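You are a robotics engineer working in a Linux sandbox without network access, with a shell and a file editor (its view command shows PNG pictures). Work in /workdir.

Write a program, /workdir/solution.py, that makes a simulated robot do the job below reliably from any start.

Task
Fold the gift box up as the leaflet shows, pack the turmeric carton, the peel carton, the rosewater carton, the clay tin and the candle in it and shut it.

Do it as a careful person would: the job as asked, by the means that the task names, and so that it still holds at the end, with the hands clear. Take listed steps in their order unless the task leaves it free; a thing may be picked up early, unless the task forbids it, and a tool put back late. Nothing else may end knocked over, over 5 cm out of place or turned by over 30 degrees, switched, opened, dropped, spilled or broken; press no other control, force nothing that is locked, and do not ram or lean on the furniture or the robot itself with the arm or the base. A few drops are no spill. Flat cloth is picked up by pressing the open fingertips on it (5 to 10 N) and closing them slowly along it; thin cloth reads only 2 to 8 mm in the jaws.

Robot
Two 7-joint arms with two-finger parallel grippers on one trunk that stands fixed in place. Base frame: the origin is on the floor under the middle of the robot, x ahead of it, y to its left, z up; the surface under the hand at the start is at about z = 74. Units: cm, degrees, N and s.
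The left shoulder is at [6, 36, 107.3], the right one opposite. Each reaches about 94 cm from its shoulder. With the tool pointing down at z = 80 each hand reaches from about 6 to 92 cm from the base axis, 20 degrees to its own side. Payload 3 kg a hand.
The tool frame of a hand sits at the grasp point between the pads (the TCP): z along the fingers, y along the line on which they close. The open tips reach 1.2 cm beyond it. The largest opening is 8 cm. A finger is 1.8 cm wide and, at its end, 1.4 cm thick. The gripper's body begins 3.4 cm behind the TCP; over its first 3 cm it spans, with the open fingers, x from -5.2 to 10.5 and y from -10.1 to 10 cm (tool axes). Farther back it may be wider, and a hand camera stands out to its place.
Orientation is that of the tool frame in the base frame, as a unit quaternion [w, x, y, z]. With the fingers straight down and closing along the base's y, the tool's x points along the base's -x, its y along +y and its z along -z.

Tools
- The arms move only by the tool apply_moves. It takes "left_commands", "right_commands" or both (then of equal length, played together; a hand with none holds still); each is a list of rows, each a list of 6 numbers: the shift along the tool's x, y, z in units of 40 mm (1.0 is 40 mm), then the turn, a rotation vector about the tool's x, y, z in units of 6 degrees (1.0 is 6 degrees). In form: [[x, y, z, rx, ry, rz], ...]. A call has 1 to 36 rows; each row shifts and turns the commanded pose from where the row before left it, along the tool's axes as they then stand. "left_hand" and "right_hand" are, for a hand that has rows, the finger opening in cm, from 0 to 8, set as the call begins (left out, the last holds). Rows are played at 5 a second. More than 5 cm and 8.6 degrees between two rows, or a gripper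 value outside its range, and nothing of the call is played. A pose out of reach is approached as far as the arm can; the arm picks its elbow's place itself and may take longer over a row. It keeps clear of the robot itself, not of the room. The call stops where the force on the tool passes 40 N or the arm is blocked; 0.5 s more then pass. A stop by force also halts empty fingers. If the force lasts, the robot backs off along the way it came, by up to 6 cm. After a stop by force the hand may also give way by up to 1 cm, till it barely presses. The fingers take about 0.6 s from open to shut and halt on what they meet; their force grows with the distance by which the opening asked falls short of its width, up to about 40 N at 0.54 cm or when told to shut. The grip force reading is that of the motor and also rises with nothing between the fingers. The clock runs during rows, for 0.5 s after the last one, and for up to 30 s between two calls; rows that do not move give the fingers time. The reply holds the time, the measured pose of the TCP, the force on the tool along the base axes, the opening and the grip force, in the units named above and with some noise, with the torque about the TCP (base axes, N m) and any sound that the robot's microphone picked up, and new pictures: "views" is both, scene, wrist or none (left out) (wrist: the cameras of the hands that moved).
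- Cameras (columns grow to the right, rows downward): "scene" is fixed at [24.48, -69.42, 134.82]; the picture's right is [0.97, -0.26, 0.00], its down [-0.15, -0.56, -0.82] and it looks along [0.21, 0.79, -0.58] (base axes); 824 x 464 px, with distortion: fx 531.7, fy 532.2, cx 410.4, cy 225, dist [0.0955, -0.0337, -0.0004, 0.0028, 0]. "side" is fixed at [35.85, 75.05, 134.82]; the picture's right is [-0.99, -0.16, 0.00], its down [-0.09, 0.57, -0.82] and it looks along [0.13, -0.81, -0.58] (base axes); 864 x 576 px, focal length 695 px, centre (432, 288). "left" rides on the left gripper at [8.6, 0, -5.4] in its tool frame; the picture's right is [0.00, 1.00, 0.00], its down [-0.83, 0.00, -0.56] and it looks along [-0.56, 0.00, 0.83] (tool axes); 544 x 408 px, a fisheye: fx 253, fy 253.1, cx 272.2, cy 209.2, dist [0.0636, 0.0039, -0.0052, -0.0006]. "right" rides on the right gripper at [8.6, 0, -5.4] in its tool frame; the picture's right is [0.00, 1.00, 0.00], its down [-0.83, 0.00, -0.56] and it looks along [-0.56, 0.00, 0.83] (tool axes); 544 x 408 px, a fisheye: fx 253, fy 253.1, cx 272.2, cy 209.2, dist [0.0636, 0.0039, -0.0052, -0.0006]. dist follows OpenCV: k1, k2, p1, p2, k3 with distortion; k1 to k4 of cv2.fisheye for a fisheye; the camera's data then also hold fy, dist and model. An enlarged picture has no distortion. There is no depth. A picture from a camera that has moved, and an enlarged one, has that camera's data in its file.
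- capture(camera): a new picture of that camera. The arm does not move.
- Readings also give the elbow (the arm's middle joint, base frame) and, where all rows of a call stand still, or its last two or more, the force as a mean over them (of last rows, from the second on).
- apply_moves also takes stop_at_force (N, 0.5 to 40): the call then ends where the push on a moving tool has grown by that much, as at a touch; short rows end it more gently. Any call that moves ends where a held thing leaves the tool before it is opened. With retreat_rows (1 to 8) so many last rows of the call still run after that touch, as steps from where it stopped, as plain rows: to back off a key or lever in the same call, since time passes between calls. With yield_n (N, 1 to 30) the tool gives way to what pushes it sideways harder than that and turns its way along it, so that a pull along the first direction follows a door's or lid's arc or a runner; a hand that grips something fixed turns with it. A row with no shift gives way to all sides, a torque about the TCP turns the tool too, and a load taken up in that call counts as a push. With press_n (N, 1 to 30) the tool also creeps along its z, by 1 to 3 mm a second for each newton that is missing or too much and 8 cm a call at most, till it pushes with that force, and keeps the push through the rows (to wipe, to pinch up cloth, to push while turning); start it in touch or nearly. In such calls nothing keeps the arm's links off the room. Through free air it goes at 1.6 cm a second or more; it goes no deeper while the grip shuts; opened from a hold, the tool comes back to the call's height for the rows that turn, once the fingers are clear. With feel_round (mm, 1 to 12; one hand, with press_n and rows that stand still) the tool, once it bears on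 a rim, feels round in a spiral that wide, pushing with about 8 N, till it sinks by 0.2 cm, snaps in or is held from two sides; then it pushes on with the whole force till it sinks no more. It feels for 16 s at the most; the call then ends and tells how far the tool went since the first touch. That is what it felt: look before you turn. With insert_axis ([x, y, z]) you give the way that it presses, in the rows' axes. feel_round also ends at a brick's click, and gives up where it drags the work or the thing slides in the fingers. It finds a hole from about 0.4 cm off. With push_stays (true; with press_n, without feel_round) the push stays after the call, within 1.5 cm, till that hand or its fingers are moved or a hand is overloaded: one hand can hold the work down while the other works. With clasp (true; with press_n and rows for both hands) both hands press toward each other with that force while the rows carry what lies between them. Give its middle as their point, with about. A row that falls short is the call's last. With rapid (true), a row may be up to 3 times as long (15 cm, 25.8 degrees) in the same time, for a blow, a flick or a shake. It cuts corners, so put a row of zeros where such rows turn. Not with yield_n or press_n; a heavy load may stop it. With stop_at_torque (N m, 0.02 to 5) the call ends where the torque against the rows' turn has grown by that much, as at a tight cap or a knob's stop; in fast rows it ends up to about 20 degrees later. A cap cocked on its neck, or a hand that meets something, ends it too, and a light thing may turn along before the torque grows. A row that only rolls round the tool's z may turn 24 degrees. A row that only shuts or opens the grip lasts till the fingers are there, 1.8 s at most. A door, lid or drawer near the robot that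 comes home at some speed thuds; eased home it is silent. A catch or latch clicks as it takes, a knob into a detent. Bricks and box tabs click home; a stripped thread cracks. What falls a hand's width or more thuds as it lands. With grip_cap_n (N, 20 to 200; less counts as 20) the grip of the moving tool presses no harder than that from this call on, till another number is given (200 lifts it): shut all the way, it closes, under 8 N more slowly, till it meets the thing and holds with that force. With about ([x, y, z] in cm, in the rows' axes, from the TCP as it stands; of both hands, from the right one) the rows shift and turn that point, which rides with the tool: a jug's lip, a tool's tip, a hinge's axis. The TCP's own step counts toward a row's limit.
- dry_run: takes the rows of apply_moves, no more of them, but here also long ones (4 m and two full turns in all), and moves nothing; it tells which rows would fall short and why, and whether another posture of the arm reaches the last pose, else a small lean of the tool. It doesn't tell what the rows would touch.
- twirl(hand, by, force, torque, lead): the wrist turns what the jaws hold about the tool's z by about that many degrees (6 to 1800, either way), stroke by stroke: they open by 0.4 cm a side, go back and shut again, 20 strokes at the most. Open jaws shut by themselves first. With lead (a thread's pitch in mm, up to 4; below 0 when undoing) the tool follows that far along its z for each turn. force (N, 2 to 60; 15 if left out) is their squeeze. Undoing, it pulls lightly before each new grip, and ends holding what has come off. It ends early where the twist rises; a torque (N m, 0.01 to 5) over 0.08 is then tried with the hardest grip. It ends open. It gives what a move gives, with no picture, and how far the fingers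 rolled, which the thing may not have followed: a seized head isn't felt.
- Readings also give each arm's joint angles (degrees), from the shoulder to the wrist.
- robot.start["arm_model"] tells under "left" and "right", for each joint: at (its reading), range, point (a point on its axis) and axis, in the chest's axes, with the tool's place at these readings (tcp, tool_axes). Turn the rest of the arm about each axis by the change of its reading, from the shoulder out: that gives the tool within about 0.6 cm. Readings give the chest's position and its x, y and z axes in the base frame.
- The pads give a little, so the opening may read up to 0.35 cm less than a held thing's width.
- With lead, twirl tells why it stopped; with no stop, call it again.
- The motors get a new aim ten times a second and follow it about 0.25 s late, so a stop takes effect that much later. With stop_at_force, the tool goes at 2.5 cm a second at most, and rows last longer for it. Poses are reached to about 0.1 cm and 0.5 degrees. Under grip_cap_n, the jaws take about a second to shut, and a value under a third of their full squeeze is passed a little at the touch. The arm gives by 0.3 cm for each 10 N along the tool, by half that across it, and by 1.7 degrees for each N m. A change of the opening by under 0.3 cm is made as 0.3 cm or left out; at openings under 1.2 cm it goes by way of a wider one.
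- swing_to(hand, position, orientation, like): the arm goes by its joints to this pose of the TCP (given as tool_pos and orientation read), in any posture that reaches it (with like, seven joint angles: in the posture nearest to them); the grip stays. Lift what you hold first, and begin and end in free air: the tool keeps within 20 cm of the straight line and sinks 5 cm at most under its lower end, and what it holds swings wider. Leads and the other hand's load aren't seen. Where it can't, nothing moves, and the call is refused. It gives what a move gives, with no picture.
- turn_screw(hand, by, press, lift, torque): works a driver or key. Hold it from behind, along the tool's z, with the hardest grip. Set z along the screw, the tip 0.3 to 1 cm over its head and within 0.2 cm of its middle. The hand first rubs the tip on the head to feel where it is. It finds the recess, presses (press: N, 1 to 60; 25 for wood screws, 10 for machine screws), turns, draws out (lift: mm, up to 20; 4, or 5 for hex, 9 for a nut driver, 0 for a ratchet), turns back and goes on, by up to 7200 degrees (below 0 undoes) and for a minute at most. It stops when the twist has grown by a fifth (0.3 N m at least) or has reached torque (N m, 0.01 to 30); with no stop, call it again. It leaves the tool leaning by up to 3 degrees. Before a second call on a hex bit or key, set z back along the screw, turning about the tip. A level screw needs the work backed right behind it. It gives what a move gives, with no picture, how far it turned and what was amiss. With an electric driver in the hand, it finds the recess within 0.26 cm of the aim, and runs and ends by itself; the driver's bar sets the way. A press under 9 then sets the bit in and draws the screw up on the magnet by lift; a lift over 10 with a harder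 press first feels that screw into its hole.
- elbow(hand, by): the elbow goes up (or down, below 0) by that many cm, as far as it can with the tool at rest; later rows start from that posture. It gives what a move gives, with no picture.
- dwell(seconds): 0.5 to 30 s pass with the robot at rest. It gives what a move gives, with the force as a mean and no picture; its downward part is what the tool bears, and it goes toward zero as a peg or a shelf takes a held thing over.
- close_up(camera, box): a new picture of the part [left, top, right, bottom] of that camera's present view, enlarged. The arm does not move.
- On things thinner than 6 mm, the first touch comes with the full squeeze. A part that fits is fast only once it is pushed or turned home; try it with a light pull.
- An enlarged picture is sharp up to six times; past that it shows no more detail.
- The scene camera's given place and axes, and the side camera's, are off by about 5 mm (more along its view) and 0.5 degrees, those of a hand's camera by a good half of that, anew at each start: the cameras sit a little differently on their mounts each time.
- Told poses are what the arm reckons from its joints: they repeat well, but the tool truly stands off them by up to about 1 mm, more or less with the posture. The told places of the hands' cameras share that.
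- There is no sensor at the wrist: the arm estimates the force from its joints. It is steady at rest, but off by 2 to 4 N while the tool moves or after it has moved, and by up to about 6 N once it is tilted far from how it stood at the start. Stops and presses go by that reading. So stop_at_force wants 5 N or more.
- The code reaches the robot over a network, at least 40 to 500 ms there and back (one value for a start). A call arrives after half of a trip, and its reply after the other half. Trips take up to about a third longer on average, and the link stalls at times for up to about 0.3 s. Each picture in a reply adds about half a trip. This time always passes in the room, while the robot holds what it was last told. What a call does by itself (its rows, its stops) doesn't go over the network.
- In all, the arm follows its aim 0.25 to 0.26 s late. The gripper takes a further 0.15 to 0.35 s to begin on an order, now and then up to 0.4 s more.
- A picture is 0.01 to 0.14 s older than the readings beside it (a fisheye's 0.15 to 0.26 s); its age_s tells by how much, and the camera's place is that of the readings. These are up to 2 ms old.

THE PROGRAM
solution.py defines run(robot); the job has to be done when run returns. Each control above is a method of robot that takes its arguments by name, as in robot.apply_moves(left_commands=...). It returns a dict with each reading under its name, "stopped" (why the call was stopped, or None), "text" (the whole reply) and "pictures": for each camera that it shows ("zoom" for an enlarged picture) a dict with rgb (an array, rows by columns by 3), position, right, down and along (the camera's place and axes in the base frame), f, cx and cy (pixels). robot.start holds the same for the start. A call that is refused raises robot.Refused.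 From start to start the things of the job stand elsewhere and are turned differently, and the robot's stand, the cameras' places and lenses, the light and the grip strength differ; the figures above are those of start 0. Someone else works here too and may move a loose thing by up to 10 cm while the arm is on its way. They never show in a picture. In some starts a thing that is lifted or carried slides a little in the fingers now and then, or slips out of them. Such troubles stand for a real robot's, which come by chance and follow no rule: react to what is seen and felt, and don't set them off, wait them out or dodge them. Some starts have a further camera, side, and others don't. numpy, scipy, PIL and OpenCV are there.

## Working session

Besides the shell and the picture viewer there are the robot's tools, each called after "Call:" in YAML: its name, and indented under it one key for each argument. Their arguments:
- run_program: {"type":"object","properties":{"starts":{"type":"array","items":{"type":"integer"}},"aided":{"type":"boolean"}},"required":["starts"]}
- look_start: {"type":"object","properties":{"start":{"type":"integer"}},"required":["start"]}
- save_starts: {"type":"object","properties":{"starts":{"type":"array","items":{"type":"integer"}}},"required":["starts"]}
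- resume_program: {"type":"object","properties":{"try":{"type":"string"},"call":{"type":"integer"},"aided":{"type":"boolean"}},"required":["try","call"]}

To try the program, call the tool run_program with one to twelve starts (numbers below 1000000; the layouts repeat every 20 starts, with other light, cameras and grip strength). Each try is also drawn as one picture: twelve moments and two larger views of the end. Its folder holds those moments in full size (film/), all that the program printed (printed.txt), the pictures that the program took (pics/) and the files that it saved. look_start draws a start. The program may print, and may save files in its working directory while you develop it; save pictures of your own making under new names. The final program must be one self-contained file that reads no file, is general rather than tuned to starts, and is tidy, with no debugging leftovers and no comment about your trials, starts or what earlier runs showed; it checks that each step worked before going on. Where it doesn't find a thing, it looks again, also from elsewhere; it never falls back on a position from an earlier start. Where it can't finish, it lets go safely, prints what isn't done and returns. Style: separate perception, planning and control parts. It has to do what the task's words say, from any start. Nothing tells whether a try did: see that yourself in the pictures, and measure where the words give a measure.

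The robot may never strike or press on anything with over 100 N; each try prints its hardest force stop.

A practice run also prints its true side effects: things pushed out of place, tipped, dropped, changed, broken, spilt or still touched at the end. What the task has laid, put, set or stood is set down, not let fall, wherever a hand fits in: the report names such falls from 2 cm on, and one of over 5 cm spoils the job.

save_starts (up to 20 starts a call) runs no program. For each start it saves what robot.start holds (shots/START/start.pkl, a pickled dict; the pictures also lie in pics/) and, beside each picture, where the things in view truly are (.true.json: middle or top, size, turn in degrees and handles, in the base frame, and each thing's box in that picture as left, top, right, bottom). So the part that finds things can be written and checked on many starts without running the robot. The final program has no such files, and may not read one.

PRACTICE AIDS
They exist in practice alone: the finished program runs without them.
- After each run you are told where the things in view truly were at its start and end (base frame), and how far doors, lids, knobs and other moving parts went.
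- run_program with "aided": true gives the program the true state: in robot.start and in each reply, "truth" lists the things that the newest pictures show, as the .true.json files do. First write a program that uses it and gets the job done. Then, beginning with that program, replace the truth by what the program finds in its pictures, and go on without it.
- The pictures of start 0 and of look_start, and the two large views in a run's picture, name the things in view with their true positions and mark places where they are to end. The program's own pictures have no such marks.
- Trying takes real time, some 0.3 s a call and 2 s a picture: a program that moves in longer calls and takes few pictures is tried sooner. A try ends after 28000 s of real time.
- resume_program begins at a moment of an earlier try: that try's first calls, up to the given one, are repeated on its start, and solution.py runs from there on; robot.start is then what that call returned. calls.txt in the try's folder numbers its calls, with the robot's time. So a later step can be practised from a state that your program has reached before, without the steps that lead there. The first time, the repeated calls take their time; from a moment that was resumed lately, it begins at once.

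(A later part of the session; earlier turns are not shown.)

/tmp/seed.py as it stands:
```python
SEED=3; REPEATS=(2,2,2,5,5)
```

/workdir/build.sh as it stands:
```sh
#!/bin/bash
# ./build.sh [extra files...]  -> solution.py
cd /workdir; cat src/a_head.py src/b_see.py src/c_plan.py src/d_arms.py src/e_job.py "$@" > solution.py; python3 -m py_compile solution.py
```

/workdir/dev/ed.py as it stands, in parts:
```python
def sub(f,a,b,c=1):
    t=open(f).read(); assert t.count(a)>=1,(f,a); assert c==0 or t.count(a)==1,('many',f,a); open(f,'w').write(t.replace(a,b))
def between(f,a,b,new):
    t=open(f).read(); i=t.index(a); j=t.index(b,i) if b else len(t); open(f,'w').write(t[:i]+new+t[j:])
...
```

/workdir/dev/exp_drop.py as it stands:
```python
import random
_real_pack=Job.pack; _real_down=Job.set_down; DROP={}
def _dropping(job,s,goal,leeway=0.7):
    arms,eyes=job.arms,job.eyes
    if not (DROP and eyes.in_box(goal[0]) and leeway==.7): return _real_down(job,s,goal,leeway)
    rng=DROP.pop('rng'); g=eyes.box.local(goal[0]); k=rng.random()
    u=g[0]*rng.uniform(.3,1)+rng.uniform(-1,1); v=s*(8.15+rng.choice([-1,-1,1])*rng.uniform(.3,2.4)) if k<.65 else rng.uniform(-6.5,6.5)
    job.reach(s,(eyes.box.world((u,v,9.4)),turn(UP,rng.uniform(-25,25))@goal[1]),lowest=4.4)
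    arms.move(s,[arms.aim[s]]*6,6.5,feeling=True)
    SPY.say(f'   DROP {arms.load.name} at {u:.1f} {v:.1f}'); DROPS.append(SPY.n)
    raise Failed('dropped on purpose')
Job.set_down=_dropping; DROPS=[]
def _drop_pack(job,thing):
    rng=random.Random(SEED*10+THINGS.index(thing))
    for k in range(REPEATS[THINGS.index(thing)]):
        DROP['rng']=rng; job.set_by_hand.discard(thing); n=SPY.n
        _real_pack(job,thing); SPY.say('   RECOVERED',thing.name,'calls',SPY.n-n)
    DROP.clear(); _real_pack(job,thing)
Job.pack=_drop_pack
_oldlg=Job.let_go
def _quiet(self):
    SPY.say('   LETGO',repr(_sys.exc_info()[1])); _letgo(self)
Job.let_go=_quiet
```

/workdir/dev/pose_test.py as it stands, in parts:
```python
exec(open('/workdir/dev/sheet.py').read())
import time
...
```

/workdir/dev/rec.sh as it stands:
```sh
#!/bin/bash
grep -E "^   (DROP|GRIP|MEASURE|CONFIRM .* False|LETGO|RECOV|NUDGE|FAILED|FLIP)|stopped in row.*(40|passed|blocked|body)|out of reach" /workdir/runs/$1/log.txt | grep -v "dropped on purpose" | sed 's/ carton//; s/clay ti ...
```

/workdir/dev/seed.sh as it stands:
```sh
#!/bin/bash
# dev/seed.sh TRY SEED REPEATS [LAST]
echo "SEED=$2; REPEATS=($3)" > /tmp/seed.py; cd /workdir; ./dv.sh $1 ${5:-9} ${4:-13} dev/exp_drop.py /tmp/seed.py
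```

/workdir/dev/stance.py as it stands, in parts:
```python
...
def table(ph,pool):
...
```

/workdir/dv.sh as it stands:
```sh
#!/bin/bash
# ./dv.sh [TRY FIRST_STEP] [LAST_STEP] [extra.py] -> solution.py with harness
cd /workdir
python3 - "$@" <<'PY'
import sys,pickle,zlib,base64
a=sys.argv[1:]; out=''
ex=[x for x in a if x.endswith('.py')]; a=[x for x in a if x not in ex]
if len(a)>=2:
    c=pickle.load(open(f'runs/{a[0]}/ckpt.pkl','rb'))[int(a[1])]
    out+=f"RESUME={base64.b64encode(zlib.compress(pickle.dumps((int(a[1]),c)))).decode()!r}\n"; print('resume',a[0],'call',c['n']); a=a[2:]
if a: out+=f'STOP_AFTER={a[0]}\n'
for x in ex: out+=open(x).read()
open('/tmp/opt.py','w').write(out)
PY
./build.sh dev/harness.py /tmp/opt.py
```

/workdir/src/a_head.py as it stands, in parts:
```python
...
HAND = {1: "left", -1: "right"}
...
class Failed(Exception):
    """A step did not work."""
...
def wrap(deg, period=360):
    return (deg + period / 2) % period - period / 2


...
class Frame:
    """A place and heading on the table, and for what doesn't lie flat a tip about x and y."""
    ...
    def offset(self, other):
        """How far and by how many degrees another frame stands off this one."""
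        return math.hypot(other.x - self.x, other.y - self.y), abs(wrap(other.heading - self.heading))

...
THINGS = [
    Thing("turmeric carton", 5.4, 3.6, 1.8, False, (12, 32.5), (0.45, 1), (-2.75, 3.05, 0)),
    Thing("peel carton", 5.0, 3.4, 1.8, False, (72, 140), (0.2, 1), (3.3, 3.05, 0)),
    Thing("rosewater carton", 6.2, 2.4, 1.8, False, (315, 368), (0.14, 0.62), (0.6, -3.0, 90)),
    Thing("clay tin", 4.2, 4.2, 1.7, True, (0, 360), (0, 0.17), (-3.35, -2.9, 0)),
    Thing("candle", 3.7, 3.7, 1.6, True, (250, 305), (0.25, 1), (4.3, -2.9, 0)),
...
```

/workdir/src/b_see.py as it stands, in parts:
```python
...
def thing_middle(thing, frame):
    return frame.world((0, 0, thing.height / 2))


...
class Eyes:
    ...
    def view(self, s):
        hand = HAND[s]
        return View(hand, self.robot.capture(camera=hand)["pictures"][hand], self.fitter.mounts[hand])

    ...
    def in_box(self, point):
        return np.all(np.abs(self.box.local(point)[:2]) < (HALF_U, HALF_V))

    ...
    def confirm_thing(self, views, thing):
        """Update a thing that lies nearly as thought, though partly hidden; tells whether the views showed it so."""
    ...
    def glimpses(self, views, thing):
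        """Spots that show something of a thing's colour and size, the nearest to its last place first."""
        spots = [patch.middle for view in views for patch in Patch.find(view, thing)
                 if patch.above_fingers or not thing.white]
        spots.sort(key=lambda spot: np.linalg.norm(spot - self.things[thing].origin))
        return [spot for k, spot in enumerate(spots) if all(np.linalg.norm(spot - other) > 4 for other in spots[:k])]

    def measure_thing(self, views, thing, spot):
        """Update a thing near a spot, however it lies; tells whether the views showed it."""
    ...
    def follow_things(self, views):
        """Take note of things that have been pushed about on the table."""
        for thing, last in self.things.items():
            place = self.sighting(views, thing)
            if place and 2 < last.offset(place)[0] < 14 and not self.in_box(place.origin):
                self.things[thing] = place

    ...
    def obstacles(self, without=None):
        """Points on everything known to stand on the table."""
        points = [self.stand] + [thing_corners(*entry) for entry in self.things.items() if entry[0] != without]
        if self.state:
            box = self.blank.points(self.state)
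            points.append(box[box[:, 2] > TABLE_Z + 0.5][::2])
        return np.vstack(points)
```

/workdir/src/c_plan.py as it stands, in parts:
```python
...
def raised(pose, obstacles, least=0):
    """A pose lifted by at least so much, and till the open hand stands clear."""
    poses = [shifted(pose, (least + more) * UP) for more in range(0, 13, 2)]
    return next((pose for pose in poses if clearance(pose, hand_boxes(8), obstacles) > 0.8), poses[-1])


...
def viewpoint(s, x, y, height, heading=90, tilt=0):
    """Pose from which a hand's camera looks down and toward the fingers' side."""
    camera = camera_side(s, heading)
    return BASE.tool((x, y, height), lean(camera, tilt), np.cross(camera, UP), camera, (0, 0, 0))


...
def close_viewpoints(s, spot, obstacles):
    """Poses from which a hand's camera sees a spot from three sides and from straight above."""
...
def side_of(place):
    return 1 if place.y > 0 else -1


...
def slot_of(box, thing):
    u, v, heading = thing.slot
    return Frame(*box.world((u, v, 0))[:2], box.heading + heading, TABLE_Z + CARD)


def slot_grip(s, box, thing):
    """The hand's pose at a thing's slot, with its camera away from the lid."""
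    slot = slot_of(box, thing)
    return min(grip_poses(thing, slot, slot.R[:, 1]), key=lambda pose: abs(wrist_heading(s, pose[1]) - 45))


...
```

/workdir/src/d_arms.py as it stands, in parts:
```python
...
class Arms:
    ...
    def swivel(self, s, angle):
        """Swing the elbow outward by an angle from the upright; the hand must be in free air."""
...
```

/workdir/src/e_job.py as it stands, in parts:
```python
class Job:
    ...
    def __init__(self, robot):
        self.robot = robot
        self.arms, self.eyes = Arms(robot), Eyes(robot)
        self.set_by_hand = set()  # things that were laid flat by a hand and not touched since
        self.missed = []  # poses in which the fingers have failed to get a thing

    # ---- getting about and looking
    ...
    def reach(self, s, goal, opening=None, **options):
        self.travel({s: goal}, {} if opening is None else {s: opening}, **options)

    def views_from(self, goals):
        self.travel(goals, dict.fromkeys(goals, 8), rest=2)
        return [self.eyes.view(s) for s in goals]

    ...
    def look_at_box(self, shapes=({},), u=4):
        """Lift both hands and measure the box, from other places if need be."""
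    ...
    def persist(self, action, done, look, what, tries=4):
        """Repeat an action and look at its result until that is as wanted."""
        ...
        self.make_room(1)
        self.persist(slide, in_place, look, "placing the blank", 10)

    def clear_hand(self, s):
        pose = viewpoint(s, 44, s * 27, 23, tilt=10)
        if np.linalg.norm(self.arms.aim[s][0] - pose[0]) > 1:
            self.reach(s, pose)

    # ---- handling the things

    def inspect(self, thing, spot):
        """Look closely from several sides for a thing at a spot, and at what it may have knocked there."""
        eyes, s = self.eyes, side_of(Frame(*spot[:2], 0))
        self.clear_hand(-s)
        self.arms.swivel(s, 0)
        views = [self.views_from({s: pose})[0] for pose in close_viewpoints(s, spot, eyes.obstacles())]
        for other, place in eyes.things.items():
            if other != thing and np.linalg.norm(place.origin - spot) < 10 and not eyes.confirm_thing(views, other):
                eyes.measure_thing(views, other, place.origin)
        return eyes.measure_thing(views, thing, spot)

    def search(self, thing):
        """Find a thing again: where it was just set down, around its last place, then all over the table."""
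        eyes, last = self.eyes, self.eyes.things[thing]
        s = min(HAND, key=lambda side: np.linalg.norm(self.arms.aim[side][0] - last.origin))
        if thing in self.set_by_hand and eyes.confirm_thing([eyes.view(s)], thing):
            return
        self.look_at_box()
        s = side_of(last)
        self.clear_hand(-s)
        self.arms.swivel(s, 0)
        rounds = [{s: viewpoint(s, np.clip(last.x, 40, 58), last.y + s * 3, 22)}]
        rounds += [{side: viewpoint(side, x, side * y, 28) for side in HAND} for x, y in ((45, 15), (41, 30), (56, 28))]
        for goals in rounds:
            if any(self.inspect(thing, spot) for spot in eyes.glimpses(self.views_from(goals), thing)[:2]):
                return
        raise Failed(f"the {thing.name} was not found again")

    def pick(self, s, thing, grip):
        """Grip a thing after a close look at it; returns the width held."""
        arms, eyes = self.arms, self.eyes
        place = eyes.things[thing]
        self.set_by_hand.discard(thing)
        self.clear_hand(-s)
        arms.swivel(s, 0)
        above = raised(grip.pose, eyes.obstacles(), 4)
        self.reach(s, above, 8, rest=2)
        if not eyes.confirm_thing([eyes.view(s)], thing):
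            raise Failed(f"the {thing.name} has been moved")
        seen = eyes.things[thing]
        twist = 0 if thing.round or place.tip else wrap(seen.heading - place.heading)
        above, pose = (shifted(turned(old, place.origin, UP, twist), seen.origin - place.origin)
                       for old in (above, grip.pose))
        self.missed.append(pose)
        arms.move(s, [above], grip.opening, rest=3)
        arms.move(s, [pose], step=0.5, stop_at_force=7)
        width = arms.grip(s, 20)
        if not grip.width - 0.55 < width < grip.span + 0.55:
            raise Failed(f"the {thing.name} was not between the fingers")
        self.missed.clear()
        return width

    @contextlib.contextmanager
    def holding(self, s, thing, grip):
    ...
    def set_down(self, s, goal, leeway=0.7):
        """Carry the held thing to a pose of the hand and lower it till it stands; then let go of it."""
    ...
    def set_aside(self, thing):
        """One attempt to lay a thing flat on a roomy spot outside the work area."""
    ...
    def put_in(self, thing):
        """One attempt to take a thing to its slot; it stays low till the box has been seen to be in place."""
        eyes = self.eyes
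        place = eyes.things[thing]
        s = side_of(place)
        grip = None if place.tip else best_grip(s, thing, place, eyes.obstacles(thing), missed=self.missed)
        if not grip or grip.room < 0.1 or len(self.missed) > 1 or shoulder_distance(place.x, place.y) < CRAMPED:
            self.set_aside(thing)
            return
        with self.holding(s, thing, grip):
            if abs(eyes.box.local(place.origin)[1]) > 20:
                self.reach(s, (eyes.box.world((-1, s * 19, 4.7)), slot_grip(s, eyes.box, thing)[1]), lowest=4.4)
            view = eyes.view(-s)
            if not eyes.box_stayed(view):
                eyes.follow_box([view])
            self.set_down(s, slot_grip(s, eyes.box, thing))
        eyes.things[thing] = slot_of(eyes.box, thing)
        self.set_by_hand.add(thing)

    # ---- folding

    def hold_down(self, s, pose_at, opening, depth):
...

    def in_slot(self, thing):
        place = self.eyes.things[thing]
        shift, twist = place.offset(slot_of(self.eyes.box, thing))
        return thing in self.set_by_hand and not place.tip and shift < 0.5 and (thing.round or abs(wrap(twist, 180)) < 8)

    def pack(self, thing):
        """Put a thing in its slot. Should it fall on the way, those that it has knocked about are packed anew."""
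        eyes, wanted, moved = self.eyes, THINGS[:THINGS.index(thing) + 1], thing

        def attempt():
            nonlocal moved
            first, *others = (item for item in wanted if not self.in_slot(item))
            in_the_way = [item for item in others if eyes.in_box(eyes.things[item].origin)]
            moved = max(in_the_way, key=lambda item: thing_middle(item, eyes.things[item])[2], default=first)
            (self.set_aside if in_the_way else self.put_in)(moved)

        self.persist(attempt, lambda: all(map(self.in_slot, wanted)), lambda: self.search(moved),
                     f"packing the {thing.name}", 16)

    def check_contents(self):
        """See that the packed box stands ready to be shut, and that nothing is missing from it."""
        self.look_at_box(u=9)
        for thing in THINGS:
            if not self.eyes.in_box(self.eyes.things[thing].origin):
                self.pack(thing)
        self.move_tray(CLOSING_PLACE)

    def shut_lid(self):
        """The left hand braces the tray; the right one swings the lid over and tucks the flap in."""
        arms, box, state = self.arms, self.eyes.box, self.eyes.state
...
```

View /workdir/v/leaf.png

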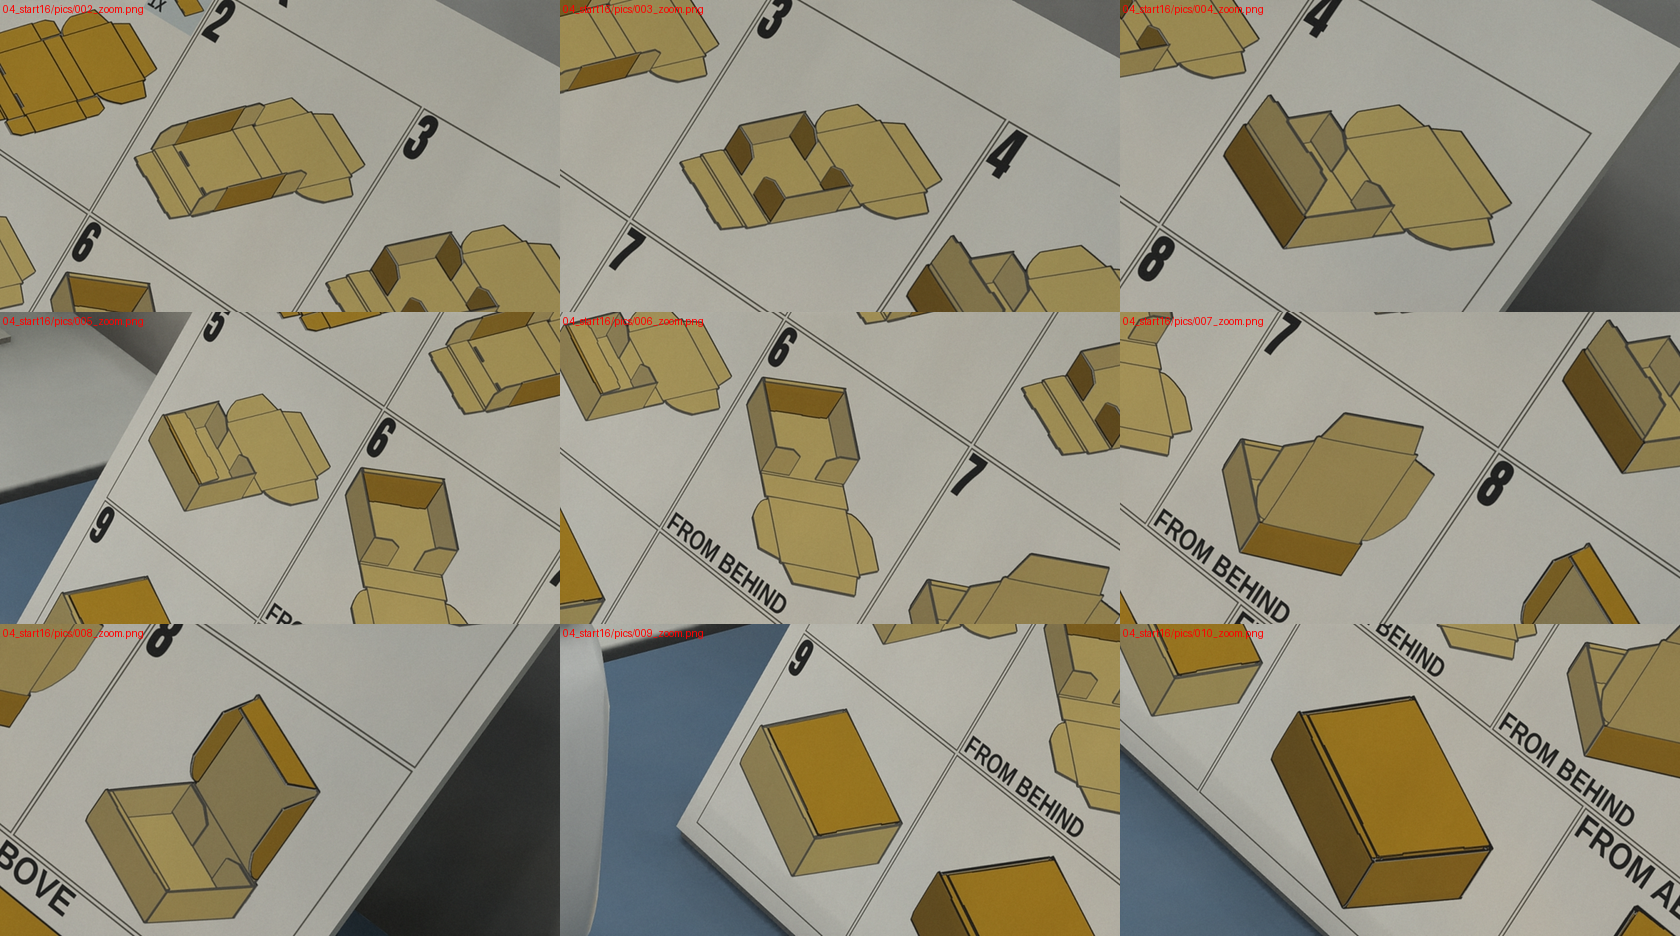

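```bash
cd /workdir && cat dev/harness.py; cat dev/ed.py
```

```text
# ---------------------------------------------------------------- development harness
import pickle as _pk, sys as _sys, base64 as _b64, time as _time, traceback as _tb, zlib as _zl
RESUME=None; STOP_AFTER=99
_SKIP=('play','move','move_both','reach','persist','run','<lambda>','travel','call','_where','fold','look','slide','views_from','grip','wait','wrapped')
def _where():
    f=_sys._getframe(); out=[]
    while f:
        n=f.f_code.co_name
        if f.f_globals is globals() and n not in _SKIP: out.append(n+(':%d'%f.f_lineno if not out else ''))
        f=f.f_back
    return '<'.join(out[:2])
_AB=lambda n:''.join(w[0] for w in n.replace('gift box ','').replace('lid wing','wing').replace('lid flap','flap').split()) if n not in('gift box lid','lid') else 'lid'
_f=lambda a,n=1:'('+' '.join(f'{x:.{n}f}' for x in a)+')'
class Spy:
    def __init__(s,robot):
        s.r=robot; s.Refused=robot.Refused; s.start=robot.start; s.n=0; s.T={}; s.seen={}; s.calls=[]; s.pics=[]; s.out=open('log.txt','w'); s.job=None; s.note(robot.start)
    def say(s,*a): print(*a,file=s.out); s.out.flush()
    def note(s,r):
        for t in r.get('truth') or []: s.T[t['name']]=t
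    def box(s):
        b=s.T.get('gift box')
        return Frame(*b['centre'][:2],b['yaw']+90) if b else (s.job.eyes.box if s.job.eyes.state else BASE)
    def changes(s):
        out=''
        for n,t in s.T.items():
            if 'now' in t: v=(t['now'],); tol=.9
            elif 'centre' in t and 'yaw' in t: v=(*t['centre'],t['yaw']/5,t['tilt']/5); tol=.15
            else: continue
            o=s.seen.get(n)
            if o is None or max(abs(a-b) for a,b in zip(v,o))>tol:
                s.seen[n]=v
                if o is not None or len(v)==1 and abs(v[0])>1:
                    out+=f' {_AB(n)}={v[0]:.0f}' if len(v)==1 else f" {n.split()[0 if n!='gift box' else 1]}{_f(v[:3])}y{wrap(t['yaw']+(90 if n=='gift box' else 0)):.0f}t{t['tilt']}"
        return out
    def __getattr__(s,name):
        def call(**k):
            w=_where(); r=getattr(s.r,name)(**k); s.n+=1; s.note(r)
            s.calls.append((s.n,name,w,k,{a:b for a,b in r.items() if a!='pictures'}))
            if name=='capture':
                p=dict(r['pictures'][k['camera']]); p['rgb']=cv2.imencode('.png',p['rgb'])[1].tobytes()
                s.pics.append((s.n,w,k['camera'],p,dict(s.T),dict(s.job.eyes.state or {}),{h:m.copy() for h,m in s.job.eyes.fitter.mounts.items()}))
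                c=s.changes()
                if c: s.say(f'[{s.n}] capture |{c}')
                return r
            B=s.box(); line=f"[{s.n} {r['time_s']:.0f}s] {w}"
            for side,h in HAND.items():
                if h+'_commands' in k or k.get('hand')==h or name=='dwell':
                    p=np.array(r[h+'_tool_pos']); q=r[h+'_orientation']; R=Rotation.from_quat([*q[1:],q[0]]).as_matrix()
                    line+=f" {h[0].upper()} t{_f(B.local(p+R[:,2]*1.2),2)} e{_f((p-s.job.arms.aim[side][0])@B.R,2)} F{_f(np.array(r[h+'_wrist_force'])@B.R,0)} o{r[h+'_opening']}"
            snd=[l for l in r['text'].split('\n') if l.strip() and not l.startswith(('time_s','left_','right_','chest','left joints','right joints','pictures','truth'))]
            s.say(line,'|'+s.changes(),*snd)
            return r
        return call
def _spy_on(cls,name,after):
    old=getattr(cls,name)
    def wrapped(self,*a,**k):
        t=_time.process_time()
        try: r=old(self,*a,**k)
        except Failed as e: SPY.say('   FAILED in',name,e); raise
        after(self,r,_time.process_time()-t,*a,**k); return r
    setattr(cls,name,wrapped)
def _state(eyes,r,t,views,*a,**k):
    if not eyes.state: return SPY.say('   SEE nothing')
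    B=SPY.box(); T={_AB(n):x['now'] for n,x in SPY.T.items() if 'now' in x}
    SPY.say(f"   SEE {t:.1f}s box{_f((eyes.box.x,eyes.box.y,eyes.box.heading))} err{_f(B.local(eyes.box.origin)[:2],2)}{wrap(eyes.box.heading-B.heading):.1f} misfit {eyes.blank.misfit(views,eyes.state):.4f}",
        *[f'{_AB(n)}={eyes.state[n]:.0f}/{T.get(_AB(n),np.nan):.0f}' for n in Blank.CREASES if abs(eyes.state[n])>2 or abs(T.get(_AB(n),0))>2])
def _thing(eyes,r,t,views,thing):
    x=SPY.T.get(thing.name); p=eyes.things.get(thing)
    SPY.say('   THING',thing.name,r,*([_f((p.x,p.y,p.heading))] if r else []),*([f"err{_f(p.origin[:2]-x['centre'][:2],2)}{wrap(p.heading-x['yaw'],180):.0f}"] if r and x else []))
_spy_on(Eyes,'follow_box',_state); _spy_on(Eyes,'find_blank',_state); _spy_on(Eyes,'find_thing',_thing)
def _pose(tag):
    def f(eyes,r,t,views,thing,*a):
        x=SPY.T.get(thing.name); p=eyes.things.get(thing)
        SPY.say('  ',tag,thing.name,r,len(views),np.round(globals().get('DEBUG',[]),2),_f(SPY.box().local(thing_middle(thing,p))),f'tip{math.hypot(0,*p.tip):.0f}',*([f"err{_f(thing_middle(thing,p)-x['centre'],2)} true t{x['tilt']}"] if x else []))
    return f
_spy_on(Eyes,'confirm_thing',_pose('CONFIRM')); _spy_on(Eyes,'measure_thing',_pose('MEASURE'))
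_pick=Job.pick
def _pk2(job,s,thing,g):
    SPY.say(f'   GRIP {thing.name} {HAND[s]} w{g.width:.1f} span{g.span:.1f} open{g.opening:.1f} room{g.room:.2f} tilt{math.degrees(math.acos(min(1,-g.pose[1][2,2]))):.0f} head{wrist_heading(s,g.pose[1]):.0f} level{_f(levelling(job.eyes.things[thing],g.pose),0)}'); return _pick(job,s,thing,g)
Job.pick=_pk2
_fp=freeing_path
def freeing_path(s,thing,place,obs):
    t=_time.process_time(); r=_fp(s,thing,place,obs); SPY.say(f'   NUDGE {thing.name} {_time.process_time()-t:.1f}s by {_f(r[1]@SPY.box().R)} room {best_grip(s,thing,place,obs,True).room:.2f}->{best_grip(s,thing,place,obs-r[1],True).room:.2f}'); return r
_ft=Eyes.follow_things
def _ft2(e,v):
    old=dict(e.things); t=_time.process_time(); _ft(e,v)
    for k in old:
        if old[k] is not e.things[k]: SPY.say('   NOTICED',k.name,_f(old[k].origin[:2]),_f(e.things[k].origin[:2]),SPY.T.get(k.name,{}).get('centre'),round(_time.process_time()-t,1))
Eyes.follow_things=_ft2
_spy_on(Eyes,'box_stayed',lambda e,r,t,v:SPY.say(f'   STAYED {r} {t:.1f}s misfit {e.blank.misfit([v],e.state):.4f}'))
_letgo=Job.let_go
def _lg(self):
    SPY.say('   LETGO',repr(_sys.exc_info()[1])); print(f'  [{SPY.n}] let go:',_sys.exc_info()[1]); _letgo(self)
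Job.let_go=_lg
_steps=Job.steps; CKPT={}
def _pack(job):
    e=job.eyes
    return dict(n=SPY.n,state=e.state and dict(e.state),things={t.name:(p.x,p.y,p.heading,p.origin[2],*p.tip) for t,p in e.things.items()},mounts={h:m.tolist() for h,m in e.fitter.mounts.items()},bare=e.bare.tolist(),stand=e.stand.tolist(),
                packed=[t.name for t in job.set_by_hand],aim={s:(p.tolist(),R.tolist()) for s,(p,R) in job.arms.aim.items()},T=SPY.T.copy())
def _unpack(job,c):
    e=job.eyes; by={t.name:t for t in THINGS}; SPY.n=c['n']; SPY.T={**c['T'],**SPY.T}
    e.state=c['state']; e.things={by[n]:Frame(*p) for n,p in c['things'].items()}; e.fitter.mounts={h:np.array(m) for h,m in c['mounts'].items()}
    e.bare=np.array(c['bare']); e.stand=np.array(c['stand']).reshape(-1,3); job.set_by_hand={by[n] for n in c['packed']}; job.arms.aim={s:(np.array(p),np.array(R)) for s,(p,R) in c['aim'].items()}
def _dev_steps(job):
    SPY.job=job; steps=_steps(job); first=0
    if RESUME: first,c=_pk.loads(_zl.decompress(_b64.b64decode(RESUME))); _unpack(job,c)
    def wrap_step(k,what,f):
        def wrapped():
            CKPT[k]=_pack(job); SPY.say(f'== {k} {what} (after call {SPY.n})'); f()
        return what,wrapped
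    return [wrap_step(k,*st) for k,st in enumerate(steps) if first<=k<=STOP_AFTER]
Job.steps=_dev_steps
_run=run
def run(robot):
    global SPY
    SPY=Spy(robot)
    try: _run(SPY)
    except Exception: print(_tb.format_exc()[-900:])
    finally:
        CKPT[max(CKPT)+1]=_pack(SPY.job)
        print('calls',SPY.n,'time',SPY.calls[-1][4].get('time_s'))
        _pk.dump(CKPT,open('ckpt.pkl','wb')); _pk.dump(SPY.calls,open('calls.pkl','wb')); _pk.dump(SPY.pics,open('pics.pkl','wb'))
def sub(f,a,b,c=1):
    t=open(f).read(); assert t.count(a)>=1,(f,a); assert c==0 or t.count(a)==1,('many',f,a); open(f,'w').write(t.replace(a,b))
def between(f,a,b,new):
    t=open(f).read(); i=t.index(a); j=t.index(b,i) if b else len(t); open(f,'w').write(t[:i]+new+t[j:])
H,S,P,A,J=[f'/workdir/src/{n}.py' for n in('a_head','b_see','c_plan','d_arms','e_job')]
```

```bash
cd /workdir && cp -r src src_073 && cat > /tmp/e.py <<'EOF'
import sys; sys.path.insert(0,'/workdir/dev')
from ed import *
sub(J,'''        self.missed = []  # poses in which the fingers have failed to get a thing
''','''        self.unsure = set()  # things that may have been knocked and have to be seen again
        self.missed = []  # poses in which the fingers have failed to get a thing
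''')
sub(J,'''    # ---- handling the things
''','''    def work_alone(self, s):
        self.clear_hand(-s)
        self.arms.swivel(s, 0)

    # ---- handling the things
''')
between(J,'    def inspect(self','    def pick(self','''    def inspect(self, thing, spot):
        """Look closely from several sides for a thing at a spot, and at what it may have knocked there."""
        eyes, s = self.eyes, side_of(Frame(*spot[:2], 0))
        self.work_alone(s)
        views = [self.views_from({s: pose})[0] for pose in close_viewpoints(s, spot, eyes.obstacles())]
        for other, place in eyes.things.items():
            if other != thing and np.linalg.norm(place.origin - spot) < 10:
                self.unsure.discard(other)
                if not (eyes.confirm_thing(views, other) or eyes.measure_thing(views, other, place.origin)):
                    self.unsure.add(other)
        return eyes.measure_thing(views, thing, spot)

    def search(self, thing):
        """Find a thing again: where it was just set down, around its last place, then all over the table."""
        eyes, last = self.eyes, self.eyes.things[thing]
        self.unsure.discard(thing)
        s = min(HAND, key=lambda side: np.linalg.norm(self.arms.aim[side][0] - last.origin))
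        if thing in self.set_by_hand and eyes.confirm_thing([eyes.view(s)], thing):
            return
        self.look_at_box()
        s = side_of(last)
        self.work_alone(s)
        rounds = [{s: viewpoint(s, np.clip(last.x, 40, 58), last.y + s * 3, 22)}]
        rounds += [{side: viewpoint(side, x, side * y, 28) for side in HAND}
                   for x, y in ((45, 15), (41, 30), (56, 28))]
        for goals in rounds:
            if any(self.inspect(thing, spot) for spot in eyes.glimpses(self.views_from(goals), thing)[:2]):
                return
        raise Failed(f"the {thing.name} was not found again")

''')
sub(J,'''        self.set_by_hand.discard(thing)
        self.clear_hand(-s)
        arms.swivel(s, 0)
''','''        self.set_by_hand.discard(thing)
        self.work_alone(s)
''')
sub(J,'''        self.missed.clear()
        self.reach(s, raised(pose, eyes.obstacles(), 2), 0)
''','''        self.missed.clear()
        self.work_alone(s)
        self.reach(s, raised(pose, eyes.obstacles(), 2), 0)
''')
sub(J,'''            self.set_down(s, slot_grip(s, eyes.box, thing))
''','''            try:
                self.set_down(s, slot_grip(s, eyes.box, thing))
            except Failed:
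                self.unsure.update(filter(self.in_slot, THINGS))
                raise
''')
between(J,'    def in_slot(self','    def check_contents','''    def in_slot(self, thing):
        place = self.eyes.things[thing]
        shift, twist = place.offset(slot_of(self.eyes.box, thing))
        straight = thing.round or abs(wrap(twist, 180)) < 8
        return thing in self.set_by_hand and not place.tip and shift < 0.5 and straight

    def pack(self, thing):
        """Put a thing in its slot. Should it fall on the way, those that it has knocked about are packed anew."""
        eyes, wanted, concerned = self.eyes, THINGS[:THINGS.index(thing) + 1], thing

        def waiting():
            return [item for item in wanted if item in self.unsure or not self.in_slot(item)]

        def attempt():
            nonlocal concerned
            unseen = [item for item in waiting() if item in self.unsure]
            strays = [item for item in waiting() if item not in unseen and eyes.in_box(eyes.things[item].origin)]
            if strays and len(waiting()) > 1:
                concerned = max(strays, key=lambda item: thing_middle(item, eyes.things[item])[2])
                self.set_aside(concerned)
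            elif unseen:
                concerned = unseen[0]
            else:
                concerned = waiting()[0]
                self.put_in(concerned)

        self.persist(attempt, lambda: not waiting(), lambda: self.search(concerned), f"packing the {thing.name}", 20)

''')
sub(S,'''            if place and 2 < last.offset(place)[0] < 14 and not self.in_box(place.origin):''','''            if place and not last.tip and 2 < last.offset(place)[0] < 14 and not self.in_box(place.origin):''')
EOF
python3 /tmp/e.py && ./dv.sh 068_start31 9
```

```text
resume 068_start31 call 297
```

```bash
cd /workdir && cat > /tmp/e.py <<'EOF'
import sys; sys.path.insert(0,'/workdir/dev')
from ed import *
sub(J,'''                self.unsure.discard(other)
                if not (eyes.confirm_thing(views, other) or eyes.measure_thing(views, other, place.origin)):
                    self.unsure.add(other)
''','''                if eyes.confirm_thing(views, other) or eyes.measure_thing(views, other, place.origin):
                    self.unsure.discard(other)
''')
sub(J,'''            try:
                self.set_down(s, slot_grip(s, eyes.box, thing))
            except Failed:
                self.unsure.update(filter(self.in_slot, THINGS))
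                raise
''','''            self.set_down(s, slot_grip(s, eyes.box, thing))
''')
sub(J,'''        except Failed:
            if arms.load and abs(''','''        except Failed:
            self.unsure.update(filter(self.in_slot, THINGS))
            if arms.load and abs(''')
EOF
python3 /tmp/e.py && ./dv.sh 068_start31 9
```

```text
resume 068_start31 call 297
```

Call:
resume_program:
  try: "068_start31"
  call: 297
  aided: true

```text
start 31: the program ran to its end; ended at 1147 s after 126 calls; force stops 0; side effects: none; picture: runs/074_start31/film.png
truly, at the start (base frame, cm): gift box middle [46.8, 5.5, 74.1], turned -84.0 degrees; turmeric carton middle [50.7, 40.5, 74.9], turned 95.0 degrees; gift box inside top [47.0, 5.5, 74.3], turned -84.0 degrees; peel carton middle [49.1, 24.5, 74.9], turned 35.0 degrees; rosewater carton middle [63.1, 26.4, 74.9], turned 26.0 degrees; clay tin middle [28.8, -12.1, 74.8], turned 10.0 degrees; candle middle [51.6, -18.2, 74.8], turned -148.0 degrees; gift box left back ear middle [55.5, 17.0, 74.1], turned to 0.0 degrees (shut 90.0, open 0.0); gift box right side middle [47.8, -5.0, 74.1], turned to -0.0 degrees (shut 90.0, open 0.0); gift box left lid wing middle [65.2, 16.9, 74.1], turned to 0.0 degrees (shut 90.0, open 0.0); gift box right back ear middle [57.6, -4.0, 74.1], turned to 0.0 degrees (shut 90.0, open 0.0); gift box left side middle [45.7, 16.0, 74.1], turned to -0.0 degrees (shut 90.0, open 0.0); gift box right front ear middle [37.9, -6.0, 74.1], turned to -0.0 degrees (shut 90.0, open 0.0); gift box back wall middle [56.6, 6.5, 74.1], turned to -0.0 degrees (shut 90.0, open 0.0); gift box right lid wing middle [67.1, -2.0, 74.1], turned to 0.0 degrees (shut 90.0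, open 0.0); gift box front wall middle [37.0, 4.5, 74.1], turned to -0.0 degrees (shut 90.0, open 0.0)
truly, at the end (base frame, cm): gift box middle [45.0, 1.9, 74.1], turned -108.0 degrees; turmeric carton middle [43.3, 5.6, 75.2], turned 162.0 degrees; gift box inside top [45.1, 1.8, 74.3], turned -108.0 degrees; peel carton middle [49.1, 3.8, 75.2], turned -18.0 degrees; clay tin middle [41.1, 0.2, 75.1], turned -51.0 degrees; candle middle [48.4, -2.2, 75.1], turned 151.0 degrees; gift box left lid wing middle [47.6, 9.0, 77.4], turned to 94.3 degrees (shut 90.0, open 0.0); gift box left side middle [47.5, 9.7, 76.6], turned to 89.1 degrees (shut 90.0, open 0.0); gift box left front ear middle [39.8, 9.0, 76.6], turned to 89.6 degrees (shut 90.0, open 0.0); gift box right lid wing middle [43.0, -5.4, 77.4], turned to 94.1 degrees (shut 90.0, open 0.0); gift box right back ear middle [50.1, -5.5, 76.6], turned to 89.4 degrees (shut 90.0, open 0.0); gift box right side middle [42.5, -5.9, 76.6], turned to 89.0 degrees (shut 90.0, open 0.0); gift box wall top middle [38.2, 4.0, 79.0], turned to 83.6 degrees (shut 90.0, open 0.0); gift box left back ear middle [53.4, 5.0, 76.6], turned to 89.4 degrees (shut 90.0, open 0.0); gift box lid middle [45.7, 1.7, 79.2], turned to 90.9 degrees (shut 90.0, open 0.0); gift box lid flap middle [39.0, 3.8, 77.4], turned to 88.4 degrees (shut 90.0, open 0.0)
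truly, parts that move: gift box left back ear turns from 90 (shut) to 0 (open) degrees: 0 at the start, -42.4 to 147.6 on the way, 89.4 at the end; gift box right side turns from 90 (shut) to 0 (open) degrees: -0 at the start, -0 to 150.3 on the way, 89 at the end; gift box left lid wing turns from 90 (shut) to 0 (open) degrees: 0 at the start, 0 to 160.8 on the way, 94.3 at the end; gift box right back ear turns from 90 (shut) to 0 (open) degrees: 0 at the start, -43.1 to 147.6 on the way, 89.4 at the end; gift box left side turns from 90 (shut) to 0 (open) degrees: -0 at the start, -0 to 150.1 on the way, 89.1 at the end; gift box right front ear turns from 90 (shut) to 0 (open) degrees: -0 at the start, -43.1 to 150.2 on the way, 89.6 at the end; gift box back wall turns from 90 (shut) to 0 (open) degrees: -0 at the start, -0.4 to 37.9 on the way, 37 at the end; gift box right lid wing turns from 90 (shut) to 0 (open) degrees: 0 at the start, 0 to 161.3 on the way, 94.1 at the end
  [309] let go: a move was cut short (stopped in row 10 (left hand): the held thing left the tool; the commanded pose is now the measured one)
The box is folded, packed and shut.
calls 423 time 1146.3
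```

```bash
cd /workdir && dev/rec.sh 074_start31 | head -30
```

```text
GRIP turmeric left w3.6 span3.6 open5.0 room7.36 tilt0 head85 level(0 0)
LETGO ('a move was cut short (stopped in row 10 (left hand): the held thing left the tool; the commanded pose is now the measured one)')
MEASURE turmeric True 4 [0.63 .72 .6  .67] (-1.8 10.2 .9) tip0 err(.07 .09 .00) true t0
GRIP turmeric left w5.4 span5.4 open6.8 room1.18 tilt14 head108 level(0 0)
GRIP turmeric left w3.6 span3.6 open5.0 room5.10 tilt0 head17 level(0 0)
GRIP peel left w3.4 span3.4 open4.8 room5.29 tilt0 head-36 level(0 0)
GRIP rosewater left w2.4 span2.4 open3.8 room9.48 tilt0 head-26 level(0 0)
GRIP clay right w4.2 span4.2 open5.6 room6.86 tilt0 head43 level(0 0)
GRIP candle right w3.7 span3.7 open5.1 room7.04 tilt0 head44 level(0 0)
```

View /workdir/runs/074_start31/film.png

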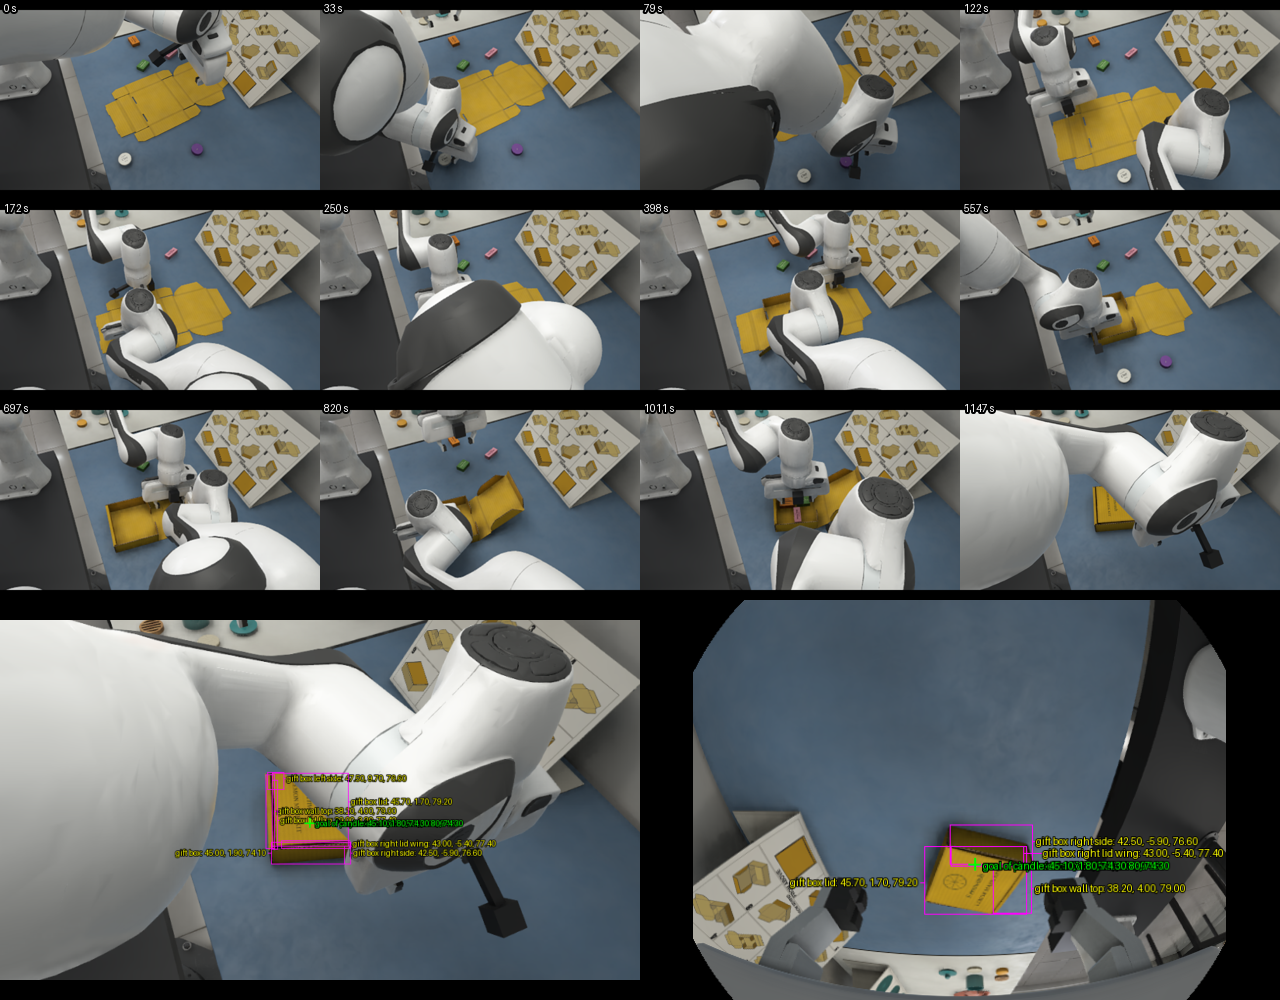

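```bash
cd /workdir && dev/seed.sh 068_start37 5 0,1,1,3,3 15
```

```text
resume 068_start37 call 284
```

Call:
resume_program:
  try: "068_start37"
  call: 284
  aided: true

```text
start 37: the program ran to its end; ended at 2605 s after 1025 calls; force stops 0; side effects: kit rose was dropped, not set down; kit clay was dropped, not set down; rosewater carton was let fall 5 cm into its place; clay tin was let fall 6 cm into its place; picture: runs/075_start37/film.png
truly, at the start (base frame, cm): gift box middle [43.4, 4.7, 74.1], turned -124.0 degrees; turmeric carton middle [26.0, 17.1, 74.9], turned -137.0 degrees; gift box inside top [43.5, 4.6, 74.3], turned -124.0 degrees; peel carton middle [32.1, 30.0, 74.9], turned 98.0 degrees; rosewater carton middle [58.2, 23.2, 74.9], turned 151.0 degrees; clay tin middle [44.2, -16.4, 74.8], turned 165.0 degrees; candle middle [59.4, -25.9, 74.8], turned 177.0 degrees; gift box right lid wing middle [54.0, -14.1, 74.1], turned to 0.0 degrees (shut 90.0, open 0.0); gift box lid flap middle [66.4, -11.1, 74.1], turned to 0.0 degrees (shut 90.0, open 0.0); gift box lid middle [59.1, -6.1, 74.1], turned to 0.0 degrees (shut 90.0, open 0.0); gift box right back ear middle [45.5, -9.5, 74.1], turned to 0.0 degrees (shut 90.0, open 0.0); gift box back wall middle [51.5, -0.9, 74.1], turned to -0.0 degrees (shut 90.0, open 0.0); gift box left lid wing middle [64.8, 1.5, 74.1], turned to 0.0 degrees (shut 90.0, open 0.0); dish lid middle [52.5, 53.5, 75.4], turned -90.0 degrees; loofah pad middle [42.5, 50.5, 74.5], turned -90.0 degrees; box leaflet middle [86.9, 0.0, 87.3], turned -90.0 degrees
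truly, at the end (base frame, cm): gift box middle [45.1, 2.3, 74.1], turned -109.0 degrees; turmeric carton middle [43.6, 5.7, 75.2], turned -20.0 degrees; gift box inside top [45.2, 2.2, 74.3], turned -109.0 degrees; peel carton middle [49.3, 3.9, 75.2], turned 162.0 degrees; rosewater carton middle [45.0, -0.9, 75.2], turned 73.0 degrees; clay tin middle [47.2, 7.8, 76.1], turned 136.0 degrees; candle middle [59.4, -25.9, 74.8], turned 177.0 degrees; gift box left side middle [47.7, 10.0, 76.6], turned to 89.2 degrees (shut 90.0, open 0.0); gift box wall top middle [38.3, 4.5, 79.0], turned to 87.0 degrees (shut 90.0, open 0.0); gift box left back ear middle [53.7, 5.1, 76.6], turned to 85.1 degrees (shut 90.0, open 0.0); gift box left front ear middle [40.0, 9.5, 76.6], turned to 89.6 degrees (shut 90.0, open 0.0); gift box inner wall middle [38.7, 4.4, 76.6], turned to 92.1 degrees (shut 90.0, open 0.0); gift box front wall middle [38.0, 4.6, 76.6], turned to 89.4 degrees (shut 90.0, open 0.0); gift box left lid wing middle [62.6, 4.4, 82.9], turned to 93.3 degrees (shut 90.0, open 0.0); gift box back wall middle [53.9, -0.7, 75.6], turned to 37.3 degrees (shut 90.0, open 0.0); gift box right back ear middle [50.2, -5.3, 76.6], turned to 85.6 degrees (shut 90.0, open 0.0)
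truly, parts that move: gift box right lid wing turns from 90 (shut) to 0 (open) degrees: 0 at the start, 0 to 159.7 on the way, 94 at the end; gift box lid flap turns from 90 (shut) to 0 (open) degrees: 0 at the start, 0 to 104.2 on the way, 56.5 at the end; gift box lid turns from 90 (shut) to 0 (open) degrees: 0 at the start, -0.2 to 11 on the way, -0.2 at the end; gift box right back ear turns from 90 (shut) to 0 (open) degrees: 0 at the start, -41.9 to 147.8 on the way, 85.6 at the end; gift box back wall turns from 90 (shut) to 0 (open) degrees: -0 at the start, -0.5 to 38.4 on the way, 37.3 at the end; gift box left lid wing turns from 90 (shut) to 0 (open) degrees: 0 at the start, 0 to 158.2 on the way, 93.3 at the end; gift box left front ear turns from 90 (shut) to 0 (open) degrees: -0 at the start, -44.7 to 148.1 on the way, 89.6 at the end; gift box left side turns from 90 (shut) to 0 (open) degrees: -0 at the start, -0 to 150.7 on the way, 89.2 at the end
Stopped: packing the clay tin: the clay tin has been moved. Not done: pack the clay tin; pack the candle; check the packed box; shut the lid
calls 1309 time 2604.6
```

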